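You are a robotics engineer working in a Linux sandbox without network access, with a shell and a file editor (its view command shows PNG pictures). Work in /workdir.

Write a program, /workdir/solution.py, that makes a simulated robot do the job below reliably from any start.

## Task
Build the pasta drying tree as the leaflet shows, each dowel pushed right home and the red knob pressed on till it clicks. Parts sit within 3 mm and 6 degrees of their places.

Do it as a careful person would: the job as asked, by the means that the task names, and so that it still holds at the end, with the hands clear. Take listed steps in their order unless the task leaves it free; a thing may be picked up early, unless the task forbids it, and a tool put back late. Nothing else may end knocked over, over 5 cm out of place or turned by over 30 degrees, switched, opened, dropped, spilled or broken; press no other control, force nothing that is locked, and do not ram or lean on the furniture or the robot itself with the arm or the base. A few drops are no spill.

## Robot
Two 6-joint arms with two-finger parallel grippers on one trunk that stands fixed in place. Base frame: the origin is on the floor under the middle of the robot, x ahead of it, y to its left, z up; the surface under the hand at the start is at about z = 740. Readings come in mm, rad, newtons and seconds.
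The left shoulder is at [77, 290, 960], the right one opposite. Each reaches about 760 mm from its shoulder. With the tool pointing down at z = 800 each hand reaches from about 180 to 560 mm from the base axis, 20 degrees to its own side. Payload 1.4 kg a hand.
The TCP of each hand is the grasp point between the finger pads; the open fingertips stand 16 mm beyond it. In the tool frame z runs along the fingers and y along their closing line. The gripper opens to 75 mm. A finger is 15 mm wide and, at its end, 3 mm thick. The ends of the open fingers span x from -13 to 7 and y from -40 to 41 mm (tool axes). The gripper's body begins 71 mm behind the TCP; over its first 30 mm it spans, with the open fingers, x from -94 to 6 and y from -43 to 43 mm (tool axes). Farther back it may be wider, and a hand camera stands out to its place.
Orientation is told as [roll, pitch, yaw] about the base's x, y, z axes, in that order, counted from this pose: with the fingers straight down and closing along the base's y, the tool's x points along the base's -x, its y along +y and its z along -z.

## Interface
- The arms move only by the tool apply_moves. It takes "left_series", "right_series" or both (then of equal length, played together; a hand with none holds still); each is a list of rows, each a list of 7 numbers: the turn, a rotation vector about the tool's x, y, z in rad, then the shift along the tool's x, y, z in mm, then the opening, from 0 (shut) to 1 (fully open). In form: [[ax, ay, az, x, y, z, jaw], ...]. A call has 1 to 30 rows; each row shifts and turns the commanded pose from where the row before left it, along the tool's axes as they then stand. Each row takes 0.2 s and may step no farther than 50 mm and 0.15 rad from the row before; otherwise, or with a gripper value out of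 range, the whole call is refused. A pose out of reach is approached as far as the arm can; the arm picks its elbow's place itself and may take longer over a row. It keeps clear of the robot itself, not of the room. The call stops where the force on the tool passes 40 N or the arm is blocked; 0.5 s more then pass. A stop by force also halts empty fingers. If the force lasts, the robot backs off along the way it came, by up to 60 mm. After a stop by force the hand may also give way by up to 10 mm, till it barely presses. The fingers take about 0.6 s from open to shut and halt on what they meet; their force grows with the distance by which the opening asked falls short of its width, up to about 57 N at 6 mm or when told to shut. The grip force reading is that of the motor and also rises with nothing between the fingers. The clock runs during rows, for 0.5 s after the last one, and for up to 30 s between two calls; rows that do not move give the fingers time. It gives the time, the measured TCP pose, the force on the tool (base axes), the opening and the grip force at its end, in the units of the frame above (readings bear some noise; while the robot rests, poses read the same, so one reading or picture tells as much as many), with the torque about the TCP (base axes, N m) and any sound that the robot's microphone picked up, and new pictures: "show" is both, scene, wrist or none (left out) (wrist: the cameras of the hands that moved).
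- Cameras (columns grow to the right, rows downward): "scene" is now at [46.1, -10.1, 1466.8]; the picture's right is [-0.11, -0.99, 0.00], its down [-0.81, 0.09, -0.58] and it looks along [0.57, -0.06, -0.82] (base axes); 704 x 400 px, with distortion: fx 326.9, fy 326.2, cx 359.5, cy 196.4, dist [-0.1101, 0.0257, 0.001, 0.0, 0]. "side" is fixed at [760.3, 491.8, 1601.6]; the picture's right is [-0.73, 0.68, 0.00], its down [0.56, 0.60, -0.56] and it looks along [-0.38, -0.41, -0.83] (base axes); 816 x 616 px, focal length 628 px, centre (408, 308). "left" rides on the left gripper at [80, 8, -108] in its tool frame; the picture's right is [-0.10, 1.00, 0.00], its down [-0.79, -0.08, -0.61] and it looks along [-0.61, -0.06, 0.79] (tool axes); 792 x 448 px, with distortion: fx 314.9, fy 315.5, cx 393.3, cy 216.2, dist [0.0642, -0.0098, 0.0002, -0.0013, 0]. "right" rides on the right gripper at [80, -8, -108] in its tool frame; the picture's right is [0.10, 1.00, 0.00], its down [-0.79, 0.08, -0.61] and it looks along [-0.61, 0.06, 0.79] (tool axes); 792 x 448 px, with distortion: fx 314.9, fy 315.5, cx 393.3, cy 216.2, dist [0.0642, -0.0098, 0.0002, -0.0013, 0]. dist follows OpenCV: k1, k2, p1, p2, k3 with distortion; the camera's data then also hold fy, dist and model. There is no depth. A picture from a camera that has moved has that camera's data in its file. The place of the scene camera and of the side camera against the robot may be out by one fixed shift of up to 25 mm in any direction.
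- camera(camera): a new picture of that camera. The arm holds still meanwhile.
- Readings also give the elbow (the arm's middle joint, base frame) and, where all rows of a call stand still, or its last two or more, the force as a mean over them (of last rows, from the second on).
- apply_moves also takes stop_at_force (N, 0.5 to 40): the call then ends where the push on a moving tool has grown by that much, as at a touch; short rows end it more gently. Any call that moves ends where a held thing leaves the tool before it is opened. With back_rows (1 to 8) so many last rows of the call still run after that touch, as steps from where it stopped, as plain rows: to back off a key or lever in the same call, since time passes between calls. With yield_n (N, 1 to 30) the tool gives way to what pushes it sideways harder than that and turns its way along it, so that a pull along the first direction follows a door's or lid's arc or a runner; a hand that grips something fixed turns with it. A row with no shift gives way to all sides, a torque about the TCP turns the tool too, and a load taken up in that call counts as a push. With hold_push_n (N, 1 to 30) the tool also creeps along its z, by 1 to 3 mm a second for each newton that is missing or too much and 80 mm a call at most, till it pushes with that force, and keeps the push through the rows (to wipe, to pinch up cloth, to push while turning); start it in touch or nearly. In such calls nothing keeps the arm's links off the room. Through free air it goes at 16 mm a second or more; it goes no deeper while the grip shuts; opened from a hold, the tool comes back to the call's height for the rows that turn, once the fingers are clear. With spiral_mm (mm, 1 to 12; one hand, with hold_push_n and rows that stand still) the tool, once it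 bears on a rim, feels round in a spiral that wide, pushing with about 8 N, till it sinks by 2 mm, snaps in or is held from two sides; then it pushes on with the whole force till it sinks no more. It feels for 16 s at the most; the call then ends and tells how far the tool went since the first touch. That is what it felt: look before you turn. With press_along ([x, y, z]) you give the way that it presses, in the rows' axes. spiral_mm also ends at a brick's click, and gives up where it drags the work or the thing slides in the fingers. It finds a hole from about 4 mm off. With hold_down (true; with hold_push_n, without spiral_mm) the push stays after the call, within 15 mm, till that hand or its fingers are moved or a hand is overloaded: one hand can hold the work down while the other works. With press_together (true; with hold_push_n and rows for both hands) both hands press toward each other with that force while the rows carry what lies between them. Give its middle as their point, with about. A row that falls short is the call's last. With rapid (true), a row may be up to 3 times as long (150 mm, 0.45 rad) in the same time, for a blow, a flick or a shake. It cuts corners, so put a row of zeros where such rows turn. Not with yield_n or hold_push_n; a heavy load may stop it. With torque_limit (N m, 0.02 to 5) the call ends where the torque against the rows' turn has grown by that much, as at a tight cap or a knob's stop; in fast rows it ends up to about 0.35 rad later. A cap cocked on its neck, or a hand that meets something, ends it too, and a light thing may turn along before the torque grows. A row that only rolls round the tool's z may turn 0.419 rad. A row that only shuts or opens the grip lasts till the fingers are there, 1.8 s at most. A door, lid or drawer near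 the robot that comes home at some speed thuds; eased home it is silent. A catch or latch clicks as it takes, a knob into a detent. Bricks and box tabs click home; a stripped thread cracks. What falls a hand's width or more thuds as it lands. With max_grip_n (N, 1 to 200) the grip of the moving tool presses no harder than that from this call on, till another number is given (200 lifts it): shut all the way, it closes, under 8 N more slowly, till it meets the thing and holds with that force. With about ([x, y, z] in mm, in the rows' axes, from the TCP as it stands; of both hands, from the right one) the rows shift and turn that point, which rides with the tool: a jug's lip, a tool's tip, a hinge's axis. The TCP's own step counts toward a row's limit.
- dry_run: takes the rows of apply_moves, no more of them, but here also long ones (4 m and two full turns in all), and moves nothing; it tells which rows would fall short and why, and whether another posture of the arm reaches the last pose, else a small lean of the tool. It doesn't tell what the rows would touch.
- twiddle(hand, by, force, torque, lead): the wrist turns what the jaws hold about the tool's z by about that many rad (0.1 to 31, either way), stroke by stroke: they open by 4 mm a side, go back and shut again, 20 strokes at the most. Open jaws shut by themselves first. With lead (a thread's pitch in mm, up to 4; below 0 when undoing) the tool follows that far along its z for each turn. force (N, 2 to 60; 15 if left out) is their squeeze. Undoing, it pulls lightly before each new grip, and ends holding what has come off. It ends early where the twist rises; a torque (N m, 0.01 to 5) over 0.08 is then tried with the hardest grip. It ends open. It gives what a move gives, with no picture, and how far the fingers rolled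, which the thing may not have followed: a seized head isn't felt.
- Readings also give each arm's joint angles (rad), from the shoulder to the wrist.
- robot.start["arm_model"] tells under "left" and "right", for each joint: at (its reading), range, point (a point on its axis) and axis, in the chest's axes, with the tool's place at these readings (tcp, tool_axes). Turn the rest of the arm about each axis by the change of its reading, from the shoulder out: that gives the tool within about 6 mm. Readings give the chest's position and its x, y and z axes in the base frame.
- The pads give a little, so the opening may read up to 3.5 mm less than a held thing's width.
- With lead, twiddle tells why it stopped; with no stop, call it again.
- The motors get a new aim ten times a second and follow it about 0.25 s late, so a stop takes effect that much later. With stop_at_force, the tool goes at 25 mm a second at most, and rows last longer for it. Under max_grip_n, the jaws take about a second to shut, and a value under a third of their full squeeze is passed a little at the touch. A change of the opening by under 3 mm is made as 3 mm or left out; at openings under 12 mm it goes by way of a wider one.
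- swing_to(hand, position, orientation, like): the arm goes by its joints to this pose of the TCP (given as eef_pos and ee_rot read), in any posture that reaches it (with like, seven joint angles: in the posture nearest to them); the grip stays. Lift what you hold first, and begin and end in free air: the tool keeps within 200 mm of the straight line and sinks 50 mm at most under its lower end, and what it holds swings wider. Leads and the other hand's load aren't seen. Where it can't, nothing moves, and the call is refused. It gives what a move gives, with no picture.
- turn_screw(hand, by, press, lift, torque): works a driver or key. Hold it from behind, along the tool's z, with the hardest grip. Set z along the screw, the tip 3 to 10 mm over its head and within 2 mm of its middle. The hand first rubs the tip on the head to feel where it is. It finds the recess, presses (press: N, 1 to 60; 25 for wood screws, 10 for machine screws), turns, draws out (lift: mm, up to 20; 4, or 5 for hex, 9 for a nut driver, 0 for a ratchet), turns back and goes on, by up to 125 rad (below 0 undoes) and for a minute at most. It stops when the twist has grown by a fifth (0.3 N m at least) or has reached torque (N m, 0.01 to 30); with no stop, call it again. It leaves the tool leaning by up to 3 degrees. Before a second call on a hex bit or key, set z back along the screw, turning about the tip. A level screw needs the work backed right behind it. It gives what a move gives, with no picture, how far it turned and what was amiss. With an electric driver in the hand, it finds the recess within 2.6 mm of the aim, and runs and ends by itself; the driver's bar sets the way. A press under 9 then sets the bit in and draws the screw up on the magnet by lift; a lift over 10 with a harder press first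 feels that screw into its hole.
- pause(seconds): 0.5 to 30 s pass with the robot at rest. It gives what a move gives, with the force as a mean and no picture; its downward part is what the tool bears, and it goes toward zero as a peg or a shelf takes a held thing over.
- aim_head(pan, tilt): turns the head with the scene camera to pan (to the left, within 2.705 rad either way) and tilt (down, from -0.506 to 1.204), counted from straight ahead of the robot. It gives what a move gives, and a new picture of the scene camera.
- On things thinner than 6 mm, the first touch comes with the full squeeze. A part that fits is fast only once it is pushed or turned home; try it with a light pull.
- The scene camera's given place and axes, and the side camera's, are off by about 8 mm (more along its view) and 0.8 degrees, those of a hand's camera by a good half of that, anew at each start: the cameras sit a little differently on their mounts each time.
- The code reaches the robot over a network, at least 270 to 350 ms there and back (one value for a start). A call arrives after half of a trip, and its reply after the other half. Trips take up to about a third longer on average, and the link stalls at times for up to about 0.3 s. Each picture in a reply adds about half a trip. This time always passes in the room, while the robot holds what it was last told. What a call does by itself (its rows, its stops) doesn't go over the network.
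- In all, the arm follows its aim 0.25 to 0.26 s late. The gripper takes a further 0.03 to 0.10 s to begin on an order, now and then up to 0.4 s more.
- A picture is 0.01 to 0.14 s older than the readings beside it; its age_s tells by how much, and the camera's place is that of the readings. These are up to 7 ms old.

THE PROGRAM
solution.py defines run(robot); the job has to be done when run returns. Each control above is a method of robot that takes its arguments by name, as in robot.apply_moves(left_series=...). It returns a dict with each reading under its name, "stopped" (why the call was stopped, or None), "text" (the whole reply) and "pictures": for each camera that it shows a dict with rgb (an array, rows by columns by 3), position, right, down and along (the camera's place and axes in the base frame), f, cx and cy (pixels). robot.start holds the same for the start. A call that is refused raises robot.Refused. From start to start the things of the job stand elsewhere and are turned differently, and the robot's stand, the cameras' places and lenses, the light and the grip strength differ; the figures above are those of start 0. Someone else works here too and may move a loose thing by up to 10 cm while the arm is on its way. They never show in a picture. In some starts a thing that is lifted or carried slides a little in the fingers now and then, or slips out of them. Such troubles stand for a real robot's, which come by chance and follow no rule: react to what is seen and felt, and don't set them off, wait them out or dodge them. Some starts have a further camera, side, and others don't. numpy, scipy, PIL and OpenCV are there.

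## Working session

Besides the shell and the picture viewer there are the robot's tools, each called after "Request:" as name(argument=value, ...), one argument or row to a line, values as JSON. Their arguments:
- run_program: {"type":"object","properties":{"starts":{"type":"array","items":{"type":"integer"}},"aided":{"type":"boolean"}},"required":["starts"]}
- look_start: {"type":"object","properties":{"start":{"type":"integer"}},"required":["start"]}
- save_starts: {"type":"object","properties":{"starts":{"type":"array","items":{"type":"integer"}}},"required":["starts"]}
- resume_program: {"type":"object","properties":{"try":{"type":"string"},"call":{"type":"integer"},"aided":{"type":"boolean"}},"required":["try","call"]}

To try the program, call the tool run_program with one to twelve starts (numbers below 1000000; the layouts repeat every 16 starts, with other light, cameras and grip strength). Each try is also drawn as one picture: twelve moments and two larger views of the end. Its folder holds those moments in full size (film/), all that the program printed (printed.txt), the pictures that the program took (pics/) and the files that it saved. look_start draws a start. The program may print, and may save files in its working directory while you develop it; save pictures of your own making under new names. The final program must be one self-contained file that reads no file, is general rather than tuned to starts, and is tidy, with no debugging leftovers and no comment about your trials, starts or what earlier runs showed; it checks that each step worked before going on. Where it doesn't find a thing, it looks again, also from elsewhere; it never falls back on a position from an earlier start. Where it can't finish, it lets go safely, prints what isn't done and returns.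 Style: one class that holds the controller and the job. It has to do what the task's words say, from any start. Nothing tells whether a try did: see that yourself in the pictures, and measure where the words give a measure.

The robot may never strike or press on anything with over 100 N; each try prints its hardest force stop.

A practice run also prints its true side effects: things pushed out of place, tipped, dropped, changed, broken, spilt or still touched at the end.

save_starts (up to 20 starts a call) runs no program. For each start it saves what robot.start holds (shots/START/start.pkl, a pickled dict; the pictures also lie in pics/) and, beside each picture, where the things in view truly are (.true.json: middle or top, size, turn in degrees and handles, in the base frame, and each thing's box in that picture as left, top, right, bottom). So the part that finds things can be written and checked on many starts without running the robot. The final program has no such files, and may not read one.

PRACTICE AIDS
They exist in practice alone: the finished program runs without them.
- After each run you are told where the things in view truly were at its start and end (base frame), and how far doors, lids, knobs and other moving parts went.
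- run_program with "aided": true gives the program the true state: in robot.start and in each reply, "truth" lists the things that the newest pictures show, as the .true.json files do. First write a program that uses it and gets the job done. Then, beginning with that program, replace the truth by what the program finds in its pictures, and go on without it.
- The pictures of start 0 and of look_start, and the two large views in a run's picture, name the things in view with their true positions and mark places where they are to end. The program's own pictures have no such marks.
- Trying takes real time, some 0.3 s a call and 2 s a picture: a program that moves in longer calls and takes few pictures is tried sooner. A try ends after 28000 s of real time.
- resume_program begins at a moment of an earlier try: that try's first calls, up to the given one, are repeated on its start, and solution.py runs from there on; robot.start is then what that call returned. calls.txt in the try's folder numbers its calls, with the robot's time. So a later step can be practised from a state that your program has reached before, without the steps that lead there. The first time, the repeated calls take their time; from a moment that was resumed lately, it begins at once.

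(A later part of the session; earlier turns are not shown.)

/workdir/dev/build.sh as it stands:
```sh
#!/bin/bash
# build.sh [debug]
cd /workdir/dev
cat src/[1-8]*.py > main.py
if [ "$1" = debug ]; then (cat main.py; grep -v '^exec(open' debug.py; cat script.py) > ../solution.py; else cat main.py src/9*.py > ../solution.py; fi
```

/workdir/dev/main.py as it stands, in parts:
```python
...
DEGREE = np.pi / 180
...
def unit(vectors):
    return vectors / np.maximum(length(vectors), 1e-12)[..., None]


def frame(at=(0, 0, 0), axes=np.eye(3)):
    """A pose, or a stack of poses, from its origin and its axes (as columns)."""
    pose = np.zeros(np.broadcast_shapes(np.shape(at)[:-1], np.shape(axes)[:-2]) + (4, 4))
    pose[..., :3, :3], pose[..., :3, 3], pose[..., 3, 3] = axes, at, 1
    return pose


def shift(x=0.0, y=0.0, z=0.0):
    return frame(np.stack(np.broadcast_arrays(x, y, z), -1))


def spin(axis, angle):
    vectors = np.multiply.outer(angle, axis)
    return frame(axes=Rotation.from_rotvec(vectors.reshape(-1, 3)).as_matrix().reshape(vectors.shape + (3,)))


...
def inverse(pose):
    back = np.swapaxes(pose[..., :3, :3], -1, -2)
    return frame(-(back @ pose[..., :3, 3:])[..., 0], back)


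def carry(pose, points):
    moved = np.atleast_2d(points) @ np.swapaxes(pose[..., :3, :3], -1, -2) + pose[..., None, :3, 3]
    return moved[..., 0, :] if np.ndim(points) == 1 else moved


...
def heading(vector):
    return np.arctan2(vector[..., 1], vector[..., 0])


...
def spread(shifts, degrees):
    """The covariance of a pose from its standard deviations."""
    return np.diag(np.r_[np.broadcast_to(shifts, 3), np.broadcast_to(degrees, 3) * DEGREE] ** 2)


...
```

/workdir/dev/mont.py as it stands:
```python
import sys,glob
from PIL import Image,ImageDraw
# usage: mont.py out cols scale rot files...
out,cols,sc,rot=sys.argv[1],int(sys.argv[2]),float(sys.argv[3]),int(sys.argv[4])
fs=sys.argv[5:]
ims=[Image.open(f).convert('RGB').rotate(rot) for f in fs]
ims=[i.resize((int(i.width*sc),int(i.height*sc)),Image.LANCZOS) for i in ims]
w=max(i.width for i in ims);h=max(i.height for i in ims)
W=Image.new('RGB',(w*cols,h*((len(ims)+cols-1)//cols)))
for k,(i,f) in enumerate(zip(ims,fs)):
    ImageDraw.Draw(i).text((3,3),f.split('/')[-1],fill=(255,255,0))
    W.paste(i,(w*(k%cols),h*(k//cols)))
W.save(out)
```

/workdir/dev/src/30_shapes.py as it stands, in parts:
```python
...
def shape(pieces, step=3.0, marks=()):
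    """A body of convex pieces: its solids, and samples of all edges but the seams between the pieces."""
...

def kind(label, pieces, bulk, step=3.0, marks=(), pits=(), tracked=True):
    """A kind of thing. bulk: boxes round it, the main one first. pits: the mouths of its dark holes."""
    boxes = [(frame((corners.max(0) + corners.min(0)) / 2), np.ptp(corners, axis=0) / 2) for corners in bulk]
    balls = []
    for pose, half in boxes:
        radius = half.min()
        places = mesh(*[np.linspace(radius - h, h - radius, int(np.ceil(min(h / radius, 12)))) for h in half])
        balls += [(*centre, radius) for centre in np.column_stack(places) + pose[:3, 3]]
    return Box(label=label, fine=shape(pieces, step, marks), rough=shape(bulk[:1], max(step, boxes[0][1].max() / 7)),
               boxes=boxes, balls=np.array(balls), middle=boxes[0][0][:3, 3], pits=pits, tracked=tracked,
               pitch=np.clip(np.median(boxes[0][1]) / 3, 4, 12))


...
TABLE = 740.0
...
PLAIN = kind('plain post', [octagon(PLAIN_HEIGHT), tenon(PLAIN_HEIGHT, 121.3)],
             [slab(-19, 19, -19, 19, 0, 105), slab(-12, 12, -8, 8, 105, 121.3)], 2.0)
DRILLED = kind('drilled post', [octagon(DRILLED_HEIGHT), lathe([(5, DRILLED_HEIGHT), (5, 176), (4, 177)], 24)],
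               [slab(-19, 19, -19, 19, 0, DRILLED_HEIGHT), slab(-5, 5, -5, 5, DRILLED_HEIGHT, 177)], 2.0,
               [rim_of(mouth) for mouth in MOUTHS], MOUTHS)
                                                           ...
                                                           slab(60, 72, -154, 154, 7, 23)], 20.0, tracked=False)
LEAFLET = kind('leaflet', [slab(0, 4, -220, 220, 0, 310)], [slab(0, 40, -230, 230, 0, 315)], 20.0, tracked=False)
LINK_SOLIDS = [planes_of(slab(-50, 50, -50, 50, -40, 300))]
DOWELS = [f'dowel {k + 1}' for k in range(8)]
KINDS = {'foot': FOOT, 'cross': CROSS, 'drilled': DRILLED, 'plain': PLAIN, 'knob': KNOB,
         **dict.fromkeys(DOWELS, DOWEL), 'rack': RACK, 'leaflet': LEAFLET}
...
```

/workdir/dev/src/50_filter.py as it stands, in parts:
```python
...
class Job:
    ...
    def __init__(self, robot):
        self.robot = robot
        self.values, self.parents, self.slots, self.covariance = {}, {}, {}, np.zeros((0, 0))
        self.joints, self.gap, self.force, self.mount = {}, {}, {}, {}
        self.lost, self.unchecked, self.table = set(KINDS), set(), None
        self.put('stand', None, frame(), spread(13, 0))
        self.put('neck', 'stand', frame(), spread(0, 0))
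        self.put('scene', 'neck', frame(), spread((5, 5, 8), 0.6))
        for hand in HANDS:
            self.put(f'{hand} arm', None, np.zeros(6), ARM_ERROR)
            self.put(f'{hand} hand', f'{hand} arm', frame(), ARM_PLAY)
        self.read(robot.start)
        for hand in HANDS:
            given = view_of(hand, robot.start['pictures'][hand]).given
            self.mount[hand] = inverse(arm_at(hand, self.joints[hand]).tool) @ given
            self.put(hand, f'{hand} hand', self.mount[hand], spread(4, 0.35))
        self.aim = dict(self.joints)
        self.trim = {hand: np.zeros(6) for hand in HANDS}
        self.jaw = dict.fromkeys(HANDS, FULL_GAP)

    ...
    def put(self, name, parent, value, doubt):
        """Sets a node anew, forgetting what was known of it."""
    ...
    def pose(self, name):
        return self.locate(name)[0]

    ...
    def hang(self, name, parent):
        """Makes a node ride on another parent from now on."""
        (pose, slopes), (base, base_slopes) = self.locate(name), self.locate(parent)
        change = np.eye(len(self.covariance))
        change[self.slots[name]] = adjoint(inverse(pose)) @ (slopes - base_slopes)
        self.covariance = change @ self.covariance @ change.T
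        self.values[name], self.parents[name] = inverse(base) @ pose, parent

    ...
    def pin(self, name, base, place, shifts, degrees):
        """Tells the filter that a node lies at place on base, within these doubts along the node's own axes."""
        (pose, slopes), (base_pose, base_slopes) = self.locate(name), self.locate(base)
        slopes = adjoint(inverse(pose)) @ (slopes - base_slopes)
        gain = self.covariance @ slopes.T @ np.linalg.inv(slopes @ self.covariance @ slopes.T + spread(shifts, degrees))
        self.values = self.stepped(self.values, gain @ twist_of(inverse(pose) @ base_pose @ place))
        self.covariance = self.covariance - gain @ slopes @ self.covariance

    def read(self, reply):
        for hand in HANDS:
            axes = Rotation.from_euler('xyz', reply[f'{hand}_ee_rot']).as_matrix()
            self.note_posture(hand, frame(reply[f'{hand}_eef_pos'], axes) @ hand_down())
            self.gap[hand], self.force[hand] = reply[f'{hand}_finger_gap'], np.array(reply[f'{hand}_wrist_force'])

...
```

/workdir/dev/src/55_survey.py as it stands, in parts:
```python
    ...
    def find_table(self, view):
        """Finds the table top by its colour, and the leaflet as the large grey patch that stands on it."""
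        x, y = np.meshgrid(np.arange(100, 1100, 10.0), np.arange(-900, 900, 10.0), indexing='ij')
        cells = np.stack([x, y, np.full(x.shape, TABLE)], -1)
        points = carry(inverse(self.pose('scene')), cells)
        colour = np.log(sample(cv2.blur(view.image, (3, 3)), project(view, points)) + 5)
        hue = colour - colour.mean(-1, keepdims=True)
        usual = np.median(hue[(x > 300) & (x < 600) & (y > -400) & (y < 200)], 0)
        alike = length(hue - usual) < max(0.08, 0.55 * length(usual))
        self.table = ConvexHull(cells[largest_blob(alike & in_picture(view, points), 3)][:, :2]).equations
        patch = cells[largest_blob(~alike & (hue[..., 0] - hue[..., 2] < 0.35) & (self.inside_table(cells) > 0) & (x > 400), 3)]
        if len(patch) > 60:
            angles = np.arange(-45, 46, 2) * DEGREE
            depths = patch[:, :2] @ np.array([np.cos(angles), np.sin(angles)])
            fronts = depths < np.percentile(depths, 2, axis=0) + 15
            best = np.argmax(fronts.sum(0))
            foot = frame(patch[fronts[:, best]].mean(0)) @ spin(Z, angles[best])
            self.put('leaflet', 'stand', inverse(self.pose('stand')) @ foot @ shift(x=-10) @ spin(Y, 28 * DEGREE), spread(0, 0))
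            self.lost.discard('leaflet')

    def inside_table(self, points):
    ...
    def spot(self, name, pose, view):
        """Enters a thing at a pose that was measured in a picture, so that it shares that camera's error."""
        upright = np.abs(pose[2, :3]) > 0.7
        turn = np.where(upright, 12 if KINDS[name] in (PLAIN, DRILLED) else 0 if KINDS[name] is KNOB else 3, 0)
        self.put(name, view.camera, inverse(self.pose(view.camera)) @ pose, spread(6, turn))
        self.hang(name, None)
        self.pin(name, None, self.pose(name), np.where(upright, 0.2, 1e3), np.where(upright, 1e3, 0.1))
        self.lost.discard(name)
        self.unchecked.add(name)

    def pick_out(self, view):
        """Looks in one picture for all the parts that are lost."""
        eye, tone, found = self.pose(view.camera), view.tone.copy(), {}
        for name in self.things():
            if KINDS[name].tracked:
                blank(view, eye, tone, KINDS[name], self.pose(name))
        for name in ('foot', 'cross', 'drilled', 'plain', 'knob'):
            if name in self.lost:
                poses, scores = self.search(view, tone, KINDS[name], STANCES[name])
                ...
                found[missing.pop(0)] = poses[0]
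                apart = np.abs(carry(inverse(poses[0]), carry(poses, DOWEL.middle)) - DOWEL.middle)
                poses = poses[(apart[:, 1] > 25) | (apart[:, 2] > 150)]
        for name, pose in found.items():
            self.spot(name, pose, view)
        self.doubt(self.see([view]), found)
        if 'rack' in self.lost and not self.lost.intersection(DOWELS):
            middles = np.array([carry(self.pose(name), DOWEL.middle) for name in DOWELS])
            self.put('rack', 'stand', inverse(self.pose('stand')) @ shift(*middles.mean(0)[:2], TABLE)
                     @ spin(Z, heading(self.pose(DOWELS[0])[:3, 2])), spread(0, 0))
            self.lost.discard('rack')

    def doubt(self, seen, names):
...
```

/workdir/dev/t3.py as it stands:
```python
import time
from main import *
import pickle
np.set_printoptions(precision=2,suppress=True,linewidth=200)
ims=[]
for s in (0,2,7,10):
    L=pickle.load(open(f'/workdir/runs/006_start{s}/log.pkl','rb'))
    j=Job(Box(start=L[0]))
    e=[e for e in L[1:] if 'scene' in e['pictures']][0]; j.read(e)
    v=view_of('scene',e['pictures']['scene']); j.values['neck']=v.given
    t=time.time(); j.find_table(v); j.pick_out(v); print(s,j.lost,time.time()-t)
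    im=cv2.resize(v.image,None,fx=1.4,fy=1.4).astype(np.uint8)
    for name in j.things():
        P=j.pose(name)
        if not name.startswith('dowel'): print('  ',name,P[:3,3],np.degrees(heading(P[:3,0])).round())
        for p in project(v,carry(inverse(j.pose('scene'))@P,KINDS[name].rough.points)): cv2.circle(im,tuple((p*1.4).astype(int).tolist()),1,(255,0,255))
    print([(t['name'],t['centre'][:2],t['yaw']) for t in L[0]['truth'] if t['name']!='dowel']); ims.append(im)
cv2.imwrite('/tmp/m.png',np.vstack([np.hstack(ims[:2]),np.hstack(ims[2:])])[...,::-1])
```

View /tmp/m.png

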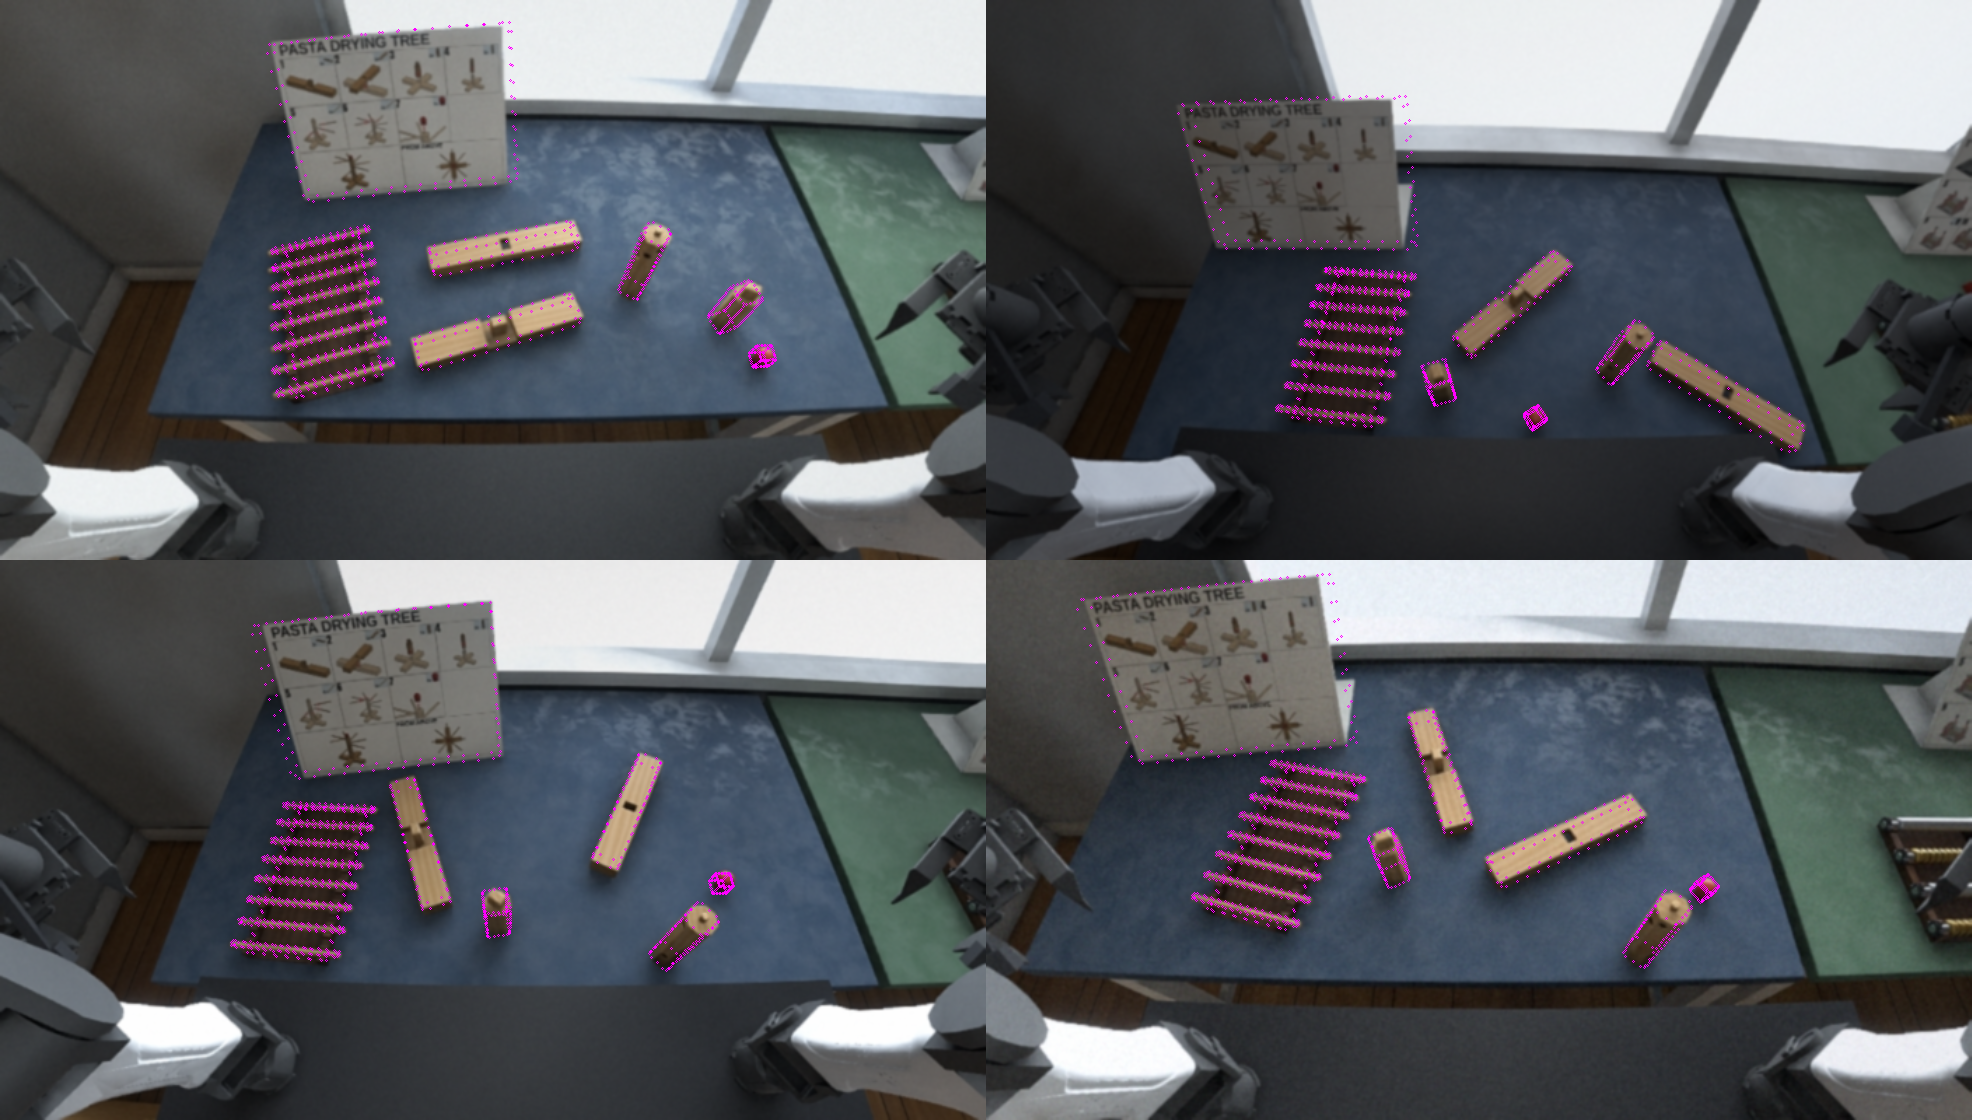

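```bash
cd /workdir/dev/src; python3 - <<'E'
s=open('55_survey.py').read()
a=s.index("        upright = np.abs(pose[2"); b=s.index("    def pick_out")
s=s[:a]+'''        thing, eye = KINDS[name], self.pose(view.camera)
        upright = np.abs(pose[2, :3]) > 0.7
        doubt = spread(6, np.where(upright, thing.turn_doubt, 20))
        ray = unit(inverse(pose @ frame(thing.middle)) @ eye)[:3, 3] if False else unit(carry(inverse(pose), eye[:3, 3]) - thing.middle)
        doubt[:3, :3] += np.outer(ray, ray) * 300 ** 2
        self.put(name, view.camera, inverse(eye) @ pose, doubt)
        self.hang(name, None)
        self.pin(name, None, self.pose(name), np.where(upright, 0.2, 1e3), np.where(upright, 1e3, 0.1))
        self.lost.discard(name)
        self.unchecked.add(name)

'''.replace("unit(inverse(pose @ frame(thing.middle)) @ eye)[:3, 3] if False else ","").replace("thing.turn_doubt","12 if thing in (PLAIN, DRILLED) else 3")+s[b:]
s=s.replace("""            foot = frame(patch[fronts[:, best]].mean(0)) @ spin(Z, angles[best])
            self.put('leaflet', 'stand', inverse(self.pose('stand')) @ foot @ shift(x=-10) @ spin(Y, 28 * DEGREE), spread(0, 0))
            self.lost.discard('leaflet')
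""","""            self.spot('leaflet', frame(patch[fronts[:, best]].mean(0)) @ spin(Z, angles[best]) @ shift(x=-10), view)
""")
s=s.replace("""            self.put('rack', 'stand', inverse(self.pose('stand')) @ shift(*middles.mean(0)[:2], TABLE)
                     @ spin(Z, heading(self.pose(DOWELS[0])[:3, 2])), spread(0, 0))
            self.lost.discard('rack')
""","""            self.spot('rack', shift(*middles.mean(0)[:2], TABLE) @ spin(Z, heading(self.pose(DOWELS[0])[:3, 2])), view)
""")
s=s.replace("thing in (PLAIN, DRILLED)","name in POSTS")
open('55_survey.py','w').write(s)
s=open('30_shapes.py').read()
s=s.replace("pits=(), tracked=True):","pits=(), tracked=True, lean=0.0):")
s=s.replace("""    return Box(label=label, fine=shape(pieces, step, marks),""","""    boxes = [(spin(Y, lean) @ pose, half) for pose, half in boxes]
    pieces = [carry(spin(Y, lean), piece) for piece in pieces]
    return Box(label=label, fine=shape(pieces, step, marks),""")
s=s.replace("0, 315)], 20.0, tracked=False)","0, 315)], 20.0,\n               tracked=False, lean=28 * DEGREE)")
s=s.replace("DOWELS = [f'dowel","POSTS = ('plain', 'drilled')\nDOWELS = [f'dowel")
open('30_shapes.py','w').write(s)
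s=open('70_steps.py').read()
s=s.replace("KINDS[name] in (PLAIN, DRILLED)","name in POSTS")
open('70_steps.py','w').write(s)
s=open('50_filter.py').read()
s=s.replace("spread(13, 0))","spread(15, 0))").replace("spread((5, 5, 8), 0.6)","spread((6, 6, 10), 0.7)")
open('50_filter.py','w').write(s)
E
cd ..; ./build.sh debug; python3 t3.py | grep -v leaflet
```

```text
0 set() 7.088170289993286
   foot [365.77  -6.88 740.  ] 108.0
   cross [534.89 -18.91 740.  ] 13.0
   drilled [ 454.04 -244.61  740.  ] 58.0
   plain [ 388.92 -400.56  740.  ] 19.0
   knob [ 314.15 -443.87  740.  ] -0.0
   rack [413.29 289.04 740.  ] 108.0
[('pegged foot bar', [366.0, -9.0], 108.0), ('cross bar', [535.0, -22.0], -167.0), ('plain post', [387.0, -403.0], 62.0), ('drilled post', [453.0, -247.0], -32.0), ('top knob', [312.0, -445.0], -168.0), ('dowel rest', [413.0, 287.0], -74.0)]
2 set() 6.164703369140625
   foot [413.87 -65.25 740.  ] 134.0
   cross [ 224.07 -433.42  740.  ] 145.0
   drilled [ 275.18 -232.66  740.  ] 40.0
   plain [236.78  68.56 740.  ] 19.0
   knob [189.72 -90.85 740.  ] 30.0
   rack [331.06 240.01 740.  ] 85.0
[('pegged foot bar', [437.0, -69.0], -46.0), ('cross bar', [250.0, -438.0], 145.0), ('plain post', [260.0, 64.0], 20.0), ('drilled post', [299.0, -237.0], 173.0), ('top knob', [213.0, -96.0], 90.0), ('dowel rest', [350.0, 236.0], -94.0)]
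7 set() 6.973754405975342
   foot [449.69 165.23 740.01] -161.0
   cross [ 527.63 -239.05  740.  ] -117.0
   drilled [ 235.43 -255.47  740.01] 42.0
   plain [290.36  17.84 740.  ] 8.0
   knob [ 354.1  -374.85  740.  ] 0.0
   rack [380.12 358.46 740.  ] 86.0
[('pegged foot bar', [445.0, 172.0], -161.0), ('cross bar', [511.0, -222.0], -117.0), ('plain post', [289.0, 24.0], -126.0), ('drilled post', [236.0, -247.0], -137.0), ('top knob', [360.0, -371.0], 38.0), ('dowel rest', [372.0, 362.0], -94.0)]
10 set() 6.293327569961548
   foot [619.4   97.62 740.01] 17.0
   cross [ 462.45 -124.67  740.01] 26.0
   drilled [ 274.75 -220.39  740.  ] 53.0
   plain [406.72 156.09 740.  ] 26.0
   knob [ 368.66 -334.17  740.  ] 30.0
   rack [472.99 354.04 740.  ] 76.0
[('pegged foot bar', [610.0, 108.0], -162.0), ('cross bar', [456.0, -114.0], -153.0), ('plain post', [400.0, 165.0], -64.0), ('drilled post', [269.0, -208.0], -80.0), ('top knob', [364.0, -323.0], -161.0), ('dowel rest', [461.0, 359.0], -103.0)]
```

Request:
run_program(
  starts=[7],
  aided=true,
)

```text
start 7: the program ran to its end; ended at 63 s after 24 calls; force stops 0; side effects: none; picture: runs/008_start7/film.png
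truly, at the start (base frame, mm): pegged foot bar middle [445.0, 172.0, 768.0], turned -161.0 degrees; cross bar middle [511.0, -222.0, 755.0], turned -117.0 degrees; plain post middle [289.0, 24.0, 800.0], turned -126.0 degrees; drilled post middle [236.0, -247.0, 828.0], turned -137.0 degrees; dowel middle [233.0, 371.0, 761.0], turned -94.0 degrees; dowel middle [272.0, 368.0, 761.0], turned -94.0 degrees; dowel middle [312.0, 366.0, 761.0], turned -94.0 degrees; dowel middle [352.0, 363.0, 761.0], turned -94.0 degrees; dowel middle [392.0, 360.0, 761.0], turned -94.0 degrees; dowel middle [432.0, 358.0, 761.0], turned -94.0 degrees; dowel middle [472.0, 355.0, 761.0], turned -94.0 degrees; dowel middle [512.0, 353.0, 761.0], turned -94.0 degrees; top knob middle [360.0, -371.0, 758.0], turned 38.0 degrees; dowel rest middle [372.0, 362.0, 751.0], turned -94.0 degrees
truly, at the end (base frame, mm): pegged foot bar middle [445.0, 172.0, 768.0], turned -161.0 degrees; cross bar middle [511.0, -222.0, 755.0], turned -117.0 degrees; plain post middle [289.0, 24.0, 800.0], turned -126.0 degrees; drilled post middle [236.0, -247.0, 828.0], turned -137.0 degrees; dowel middle [233.0, 371.0, 761.0], turned -94.0 degrees; dowel middle [272.0, 368.0, 761.0], turned -94.0 degrees; dowel middle [312.0, 366.0, 761.0], turned -94.0 degrees; dowel middle [352.0, 363.0, 761.0], turned -94.0 degrees; dowel middle [392.0, 360.0, 761.0], turned -94.0 degrees; dowel middle [432.0, 358.0, 761.0], turned -94.0 degrees; dowel middle [472.0, 355.0, 761.0], turned -94.0 degrees; dowel middle [512.0, 353.0, 761.0], turned -94.0 degrees; top knob middle [360.0, -371.0, 758.0], turned 38.0 degrees
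```

```bash
cd /workdir/runs/008_start7; cut -c1-260 notes.txt; ls; python3 ../../dev/mont.py /tmp/m.png 3 0.4 0 fit_*left* fit_*right*
```

```text
[10 17s] see   0.0s
[10 17s] see s:foot=0.97/380 s:cross=0.85/300 s:drilled=0.94/524 s:plain=0.81/380 s:knob=0.63/72 s:d1=0.76/188 s:d2=0.69/188 s:d3=0.63/187 s:d4=0.77/188 s:d5=0.68/187 s:d6=0.66/188 s:d7=0.83/188 s:d8=0.64/188  0.4s
[10 17s] errors foot [ 6.73 -6.92  0.01] -0.3 tilt0 | cross [ 18.32 -16.56  -0.  ] -0.2 tilt0 | plain [ 3.65 -6.21  0.5 ] -49.1 tilt0 | drilled [ 1.37 -7.45  0.51] 179.3 tilt0 | knob [-3.96 -2.83  0.5 ] -38.0 tilt0
[10 17s] lost set()
[12 29s] see l:foot=0.96/371 l:cross=0.75/200 l:plain=0.93/166 l:knob=0.73/76 l:d1=0.91/93 l:d7=0.93/58  0.3s
[12 29s] errors foot [12.54 -3.31  0.02] -0.4 tilt0 | cross [ 26.05 -13.82  -0.06] -0.1 tilt0 | plain [ 9.49 -2.25  0.45] -45.5 tilt0 | drilled [ 8.45 -5.29  0.51] 179.9 tilt0 | knob [ 4.77 -2.34  0.59] -37.9 tilt0
[14 34s] see r:cross=0.99/278  0.1s
[14 34s] errors foot [ 5.57 -5.06  0.04] -1.2 tilt0 | cross [ 13.1  -16.41  -0.06] -0.9 tilt0 | plain [ 0.43 -1.98  0.42] -46.3 tilt0 | drilled [-4.51 -3.75  0.51] 179.1 tilt0 | knob [-10.    -2.37   0.59] -38.7 tilt0
[17 44s] see l:drilled=0.94/468 l:knob=0.86/74  0.1s
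[17 44s] see l:drilled=0.99/452  0.1s
[17 44s] errors foot [  9.67 -10.02   0.  ] -1.4 tilt0 | cross [ 15.84 -21.82  -0.05] -1.2 tilt0 | plain [ 4.1  -6.18  0.45] -46.6 tilt0 | drilled [-2.59 -6.71  0.46] -1.1 tilt0 | knob [-7.57 -7.59  0.65] -38.9 tilt0
[19 50s] see l:cross=0.71/413 l:drilled=0.99/461 l:plain=0.69/319  0.2s
[19 50s] see l:plain=0.86/306  0.1s
[19 50s] errors foot [ 10.07 -10.36   0.  ] -1.5 tilt0 | cross [ 15.97 -22.16  -0.08] -1.2 tilt0 | plain [ 4.53 -6.72  0.45] -1.5 tilt0 | drilled [-2.59 -6.67  0.49] -1.0 tilt0 | knob [-7.42 -7.81  0.65] -38.9 tilt0
[21 54s] see r:cross=0.96/316 MISSED knob 0.3s
[24 62s] see l:drilled=0.97/349 l:knob=0.68/76  0.2s
[24 62s] errors foot [ 10.09 -10.26   0.  ] -1.4 tilt0 | cross [ 16.26 -22.47  -0.05] -1.2 tilt0 | plain [ 4.67 -6.6   0.47] -1.5 tilt0 | drilled [-2.62 -6.41  0.48] -1.1 tilt0 | knob [-6.58 -9.26  0.63] -38.8 tilt0
[24 62s] [array([-0.74,  0.77, -0.98, -1.49,  1.02, -1.01]), array([-2.36,  1.32, -1.95, -0.41,  1.49, -1.39])] [ -6.18   8.97 -12.52  -0.    -0.     0.  ]
[24 62s] CHECKPOINT inspected
calls.txt
film
film.png
fit_0004_left1.jpg
fit_0004_left2.jpg
fit_0004_left3.jpg
fit_0008_right1.jpg
fit_0008_right2.jpg
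fit_0008_right3.jpg
fit_0010_scene1.jpg
fit_0012_left1.jpg
fit_0014_right1.jpg
fit_0017_left1.jpg
fit_0017_left2.jpg
fit_0019_left1.jpg
fit_0019_left2.jpg
fit_0021_right1.jpg
fit_0021_right2.jpg
fit_0024_left1.jpg
notes.txt
pic_0002_left.pkl
pic_0004_left.pkl
pic_0006_right.pkl
pic_0008_right.pkl
pic_0009_scene.pkl
pic_0010_scene.pkl
pic_0012_left.pkl
pic_0014_right.pkl
pic_0017_left.pkl
pic_0019_left.pkl
pic_0021_right.pkl
pic_0024_left.pkl
pics
printed.txt
solution.py
state_0024.pkl
```

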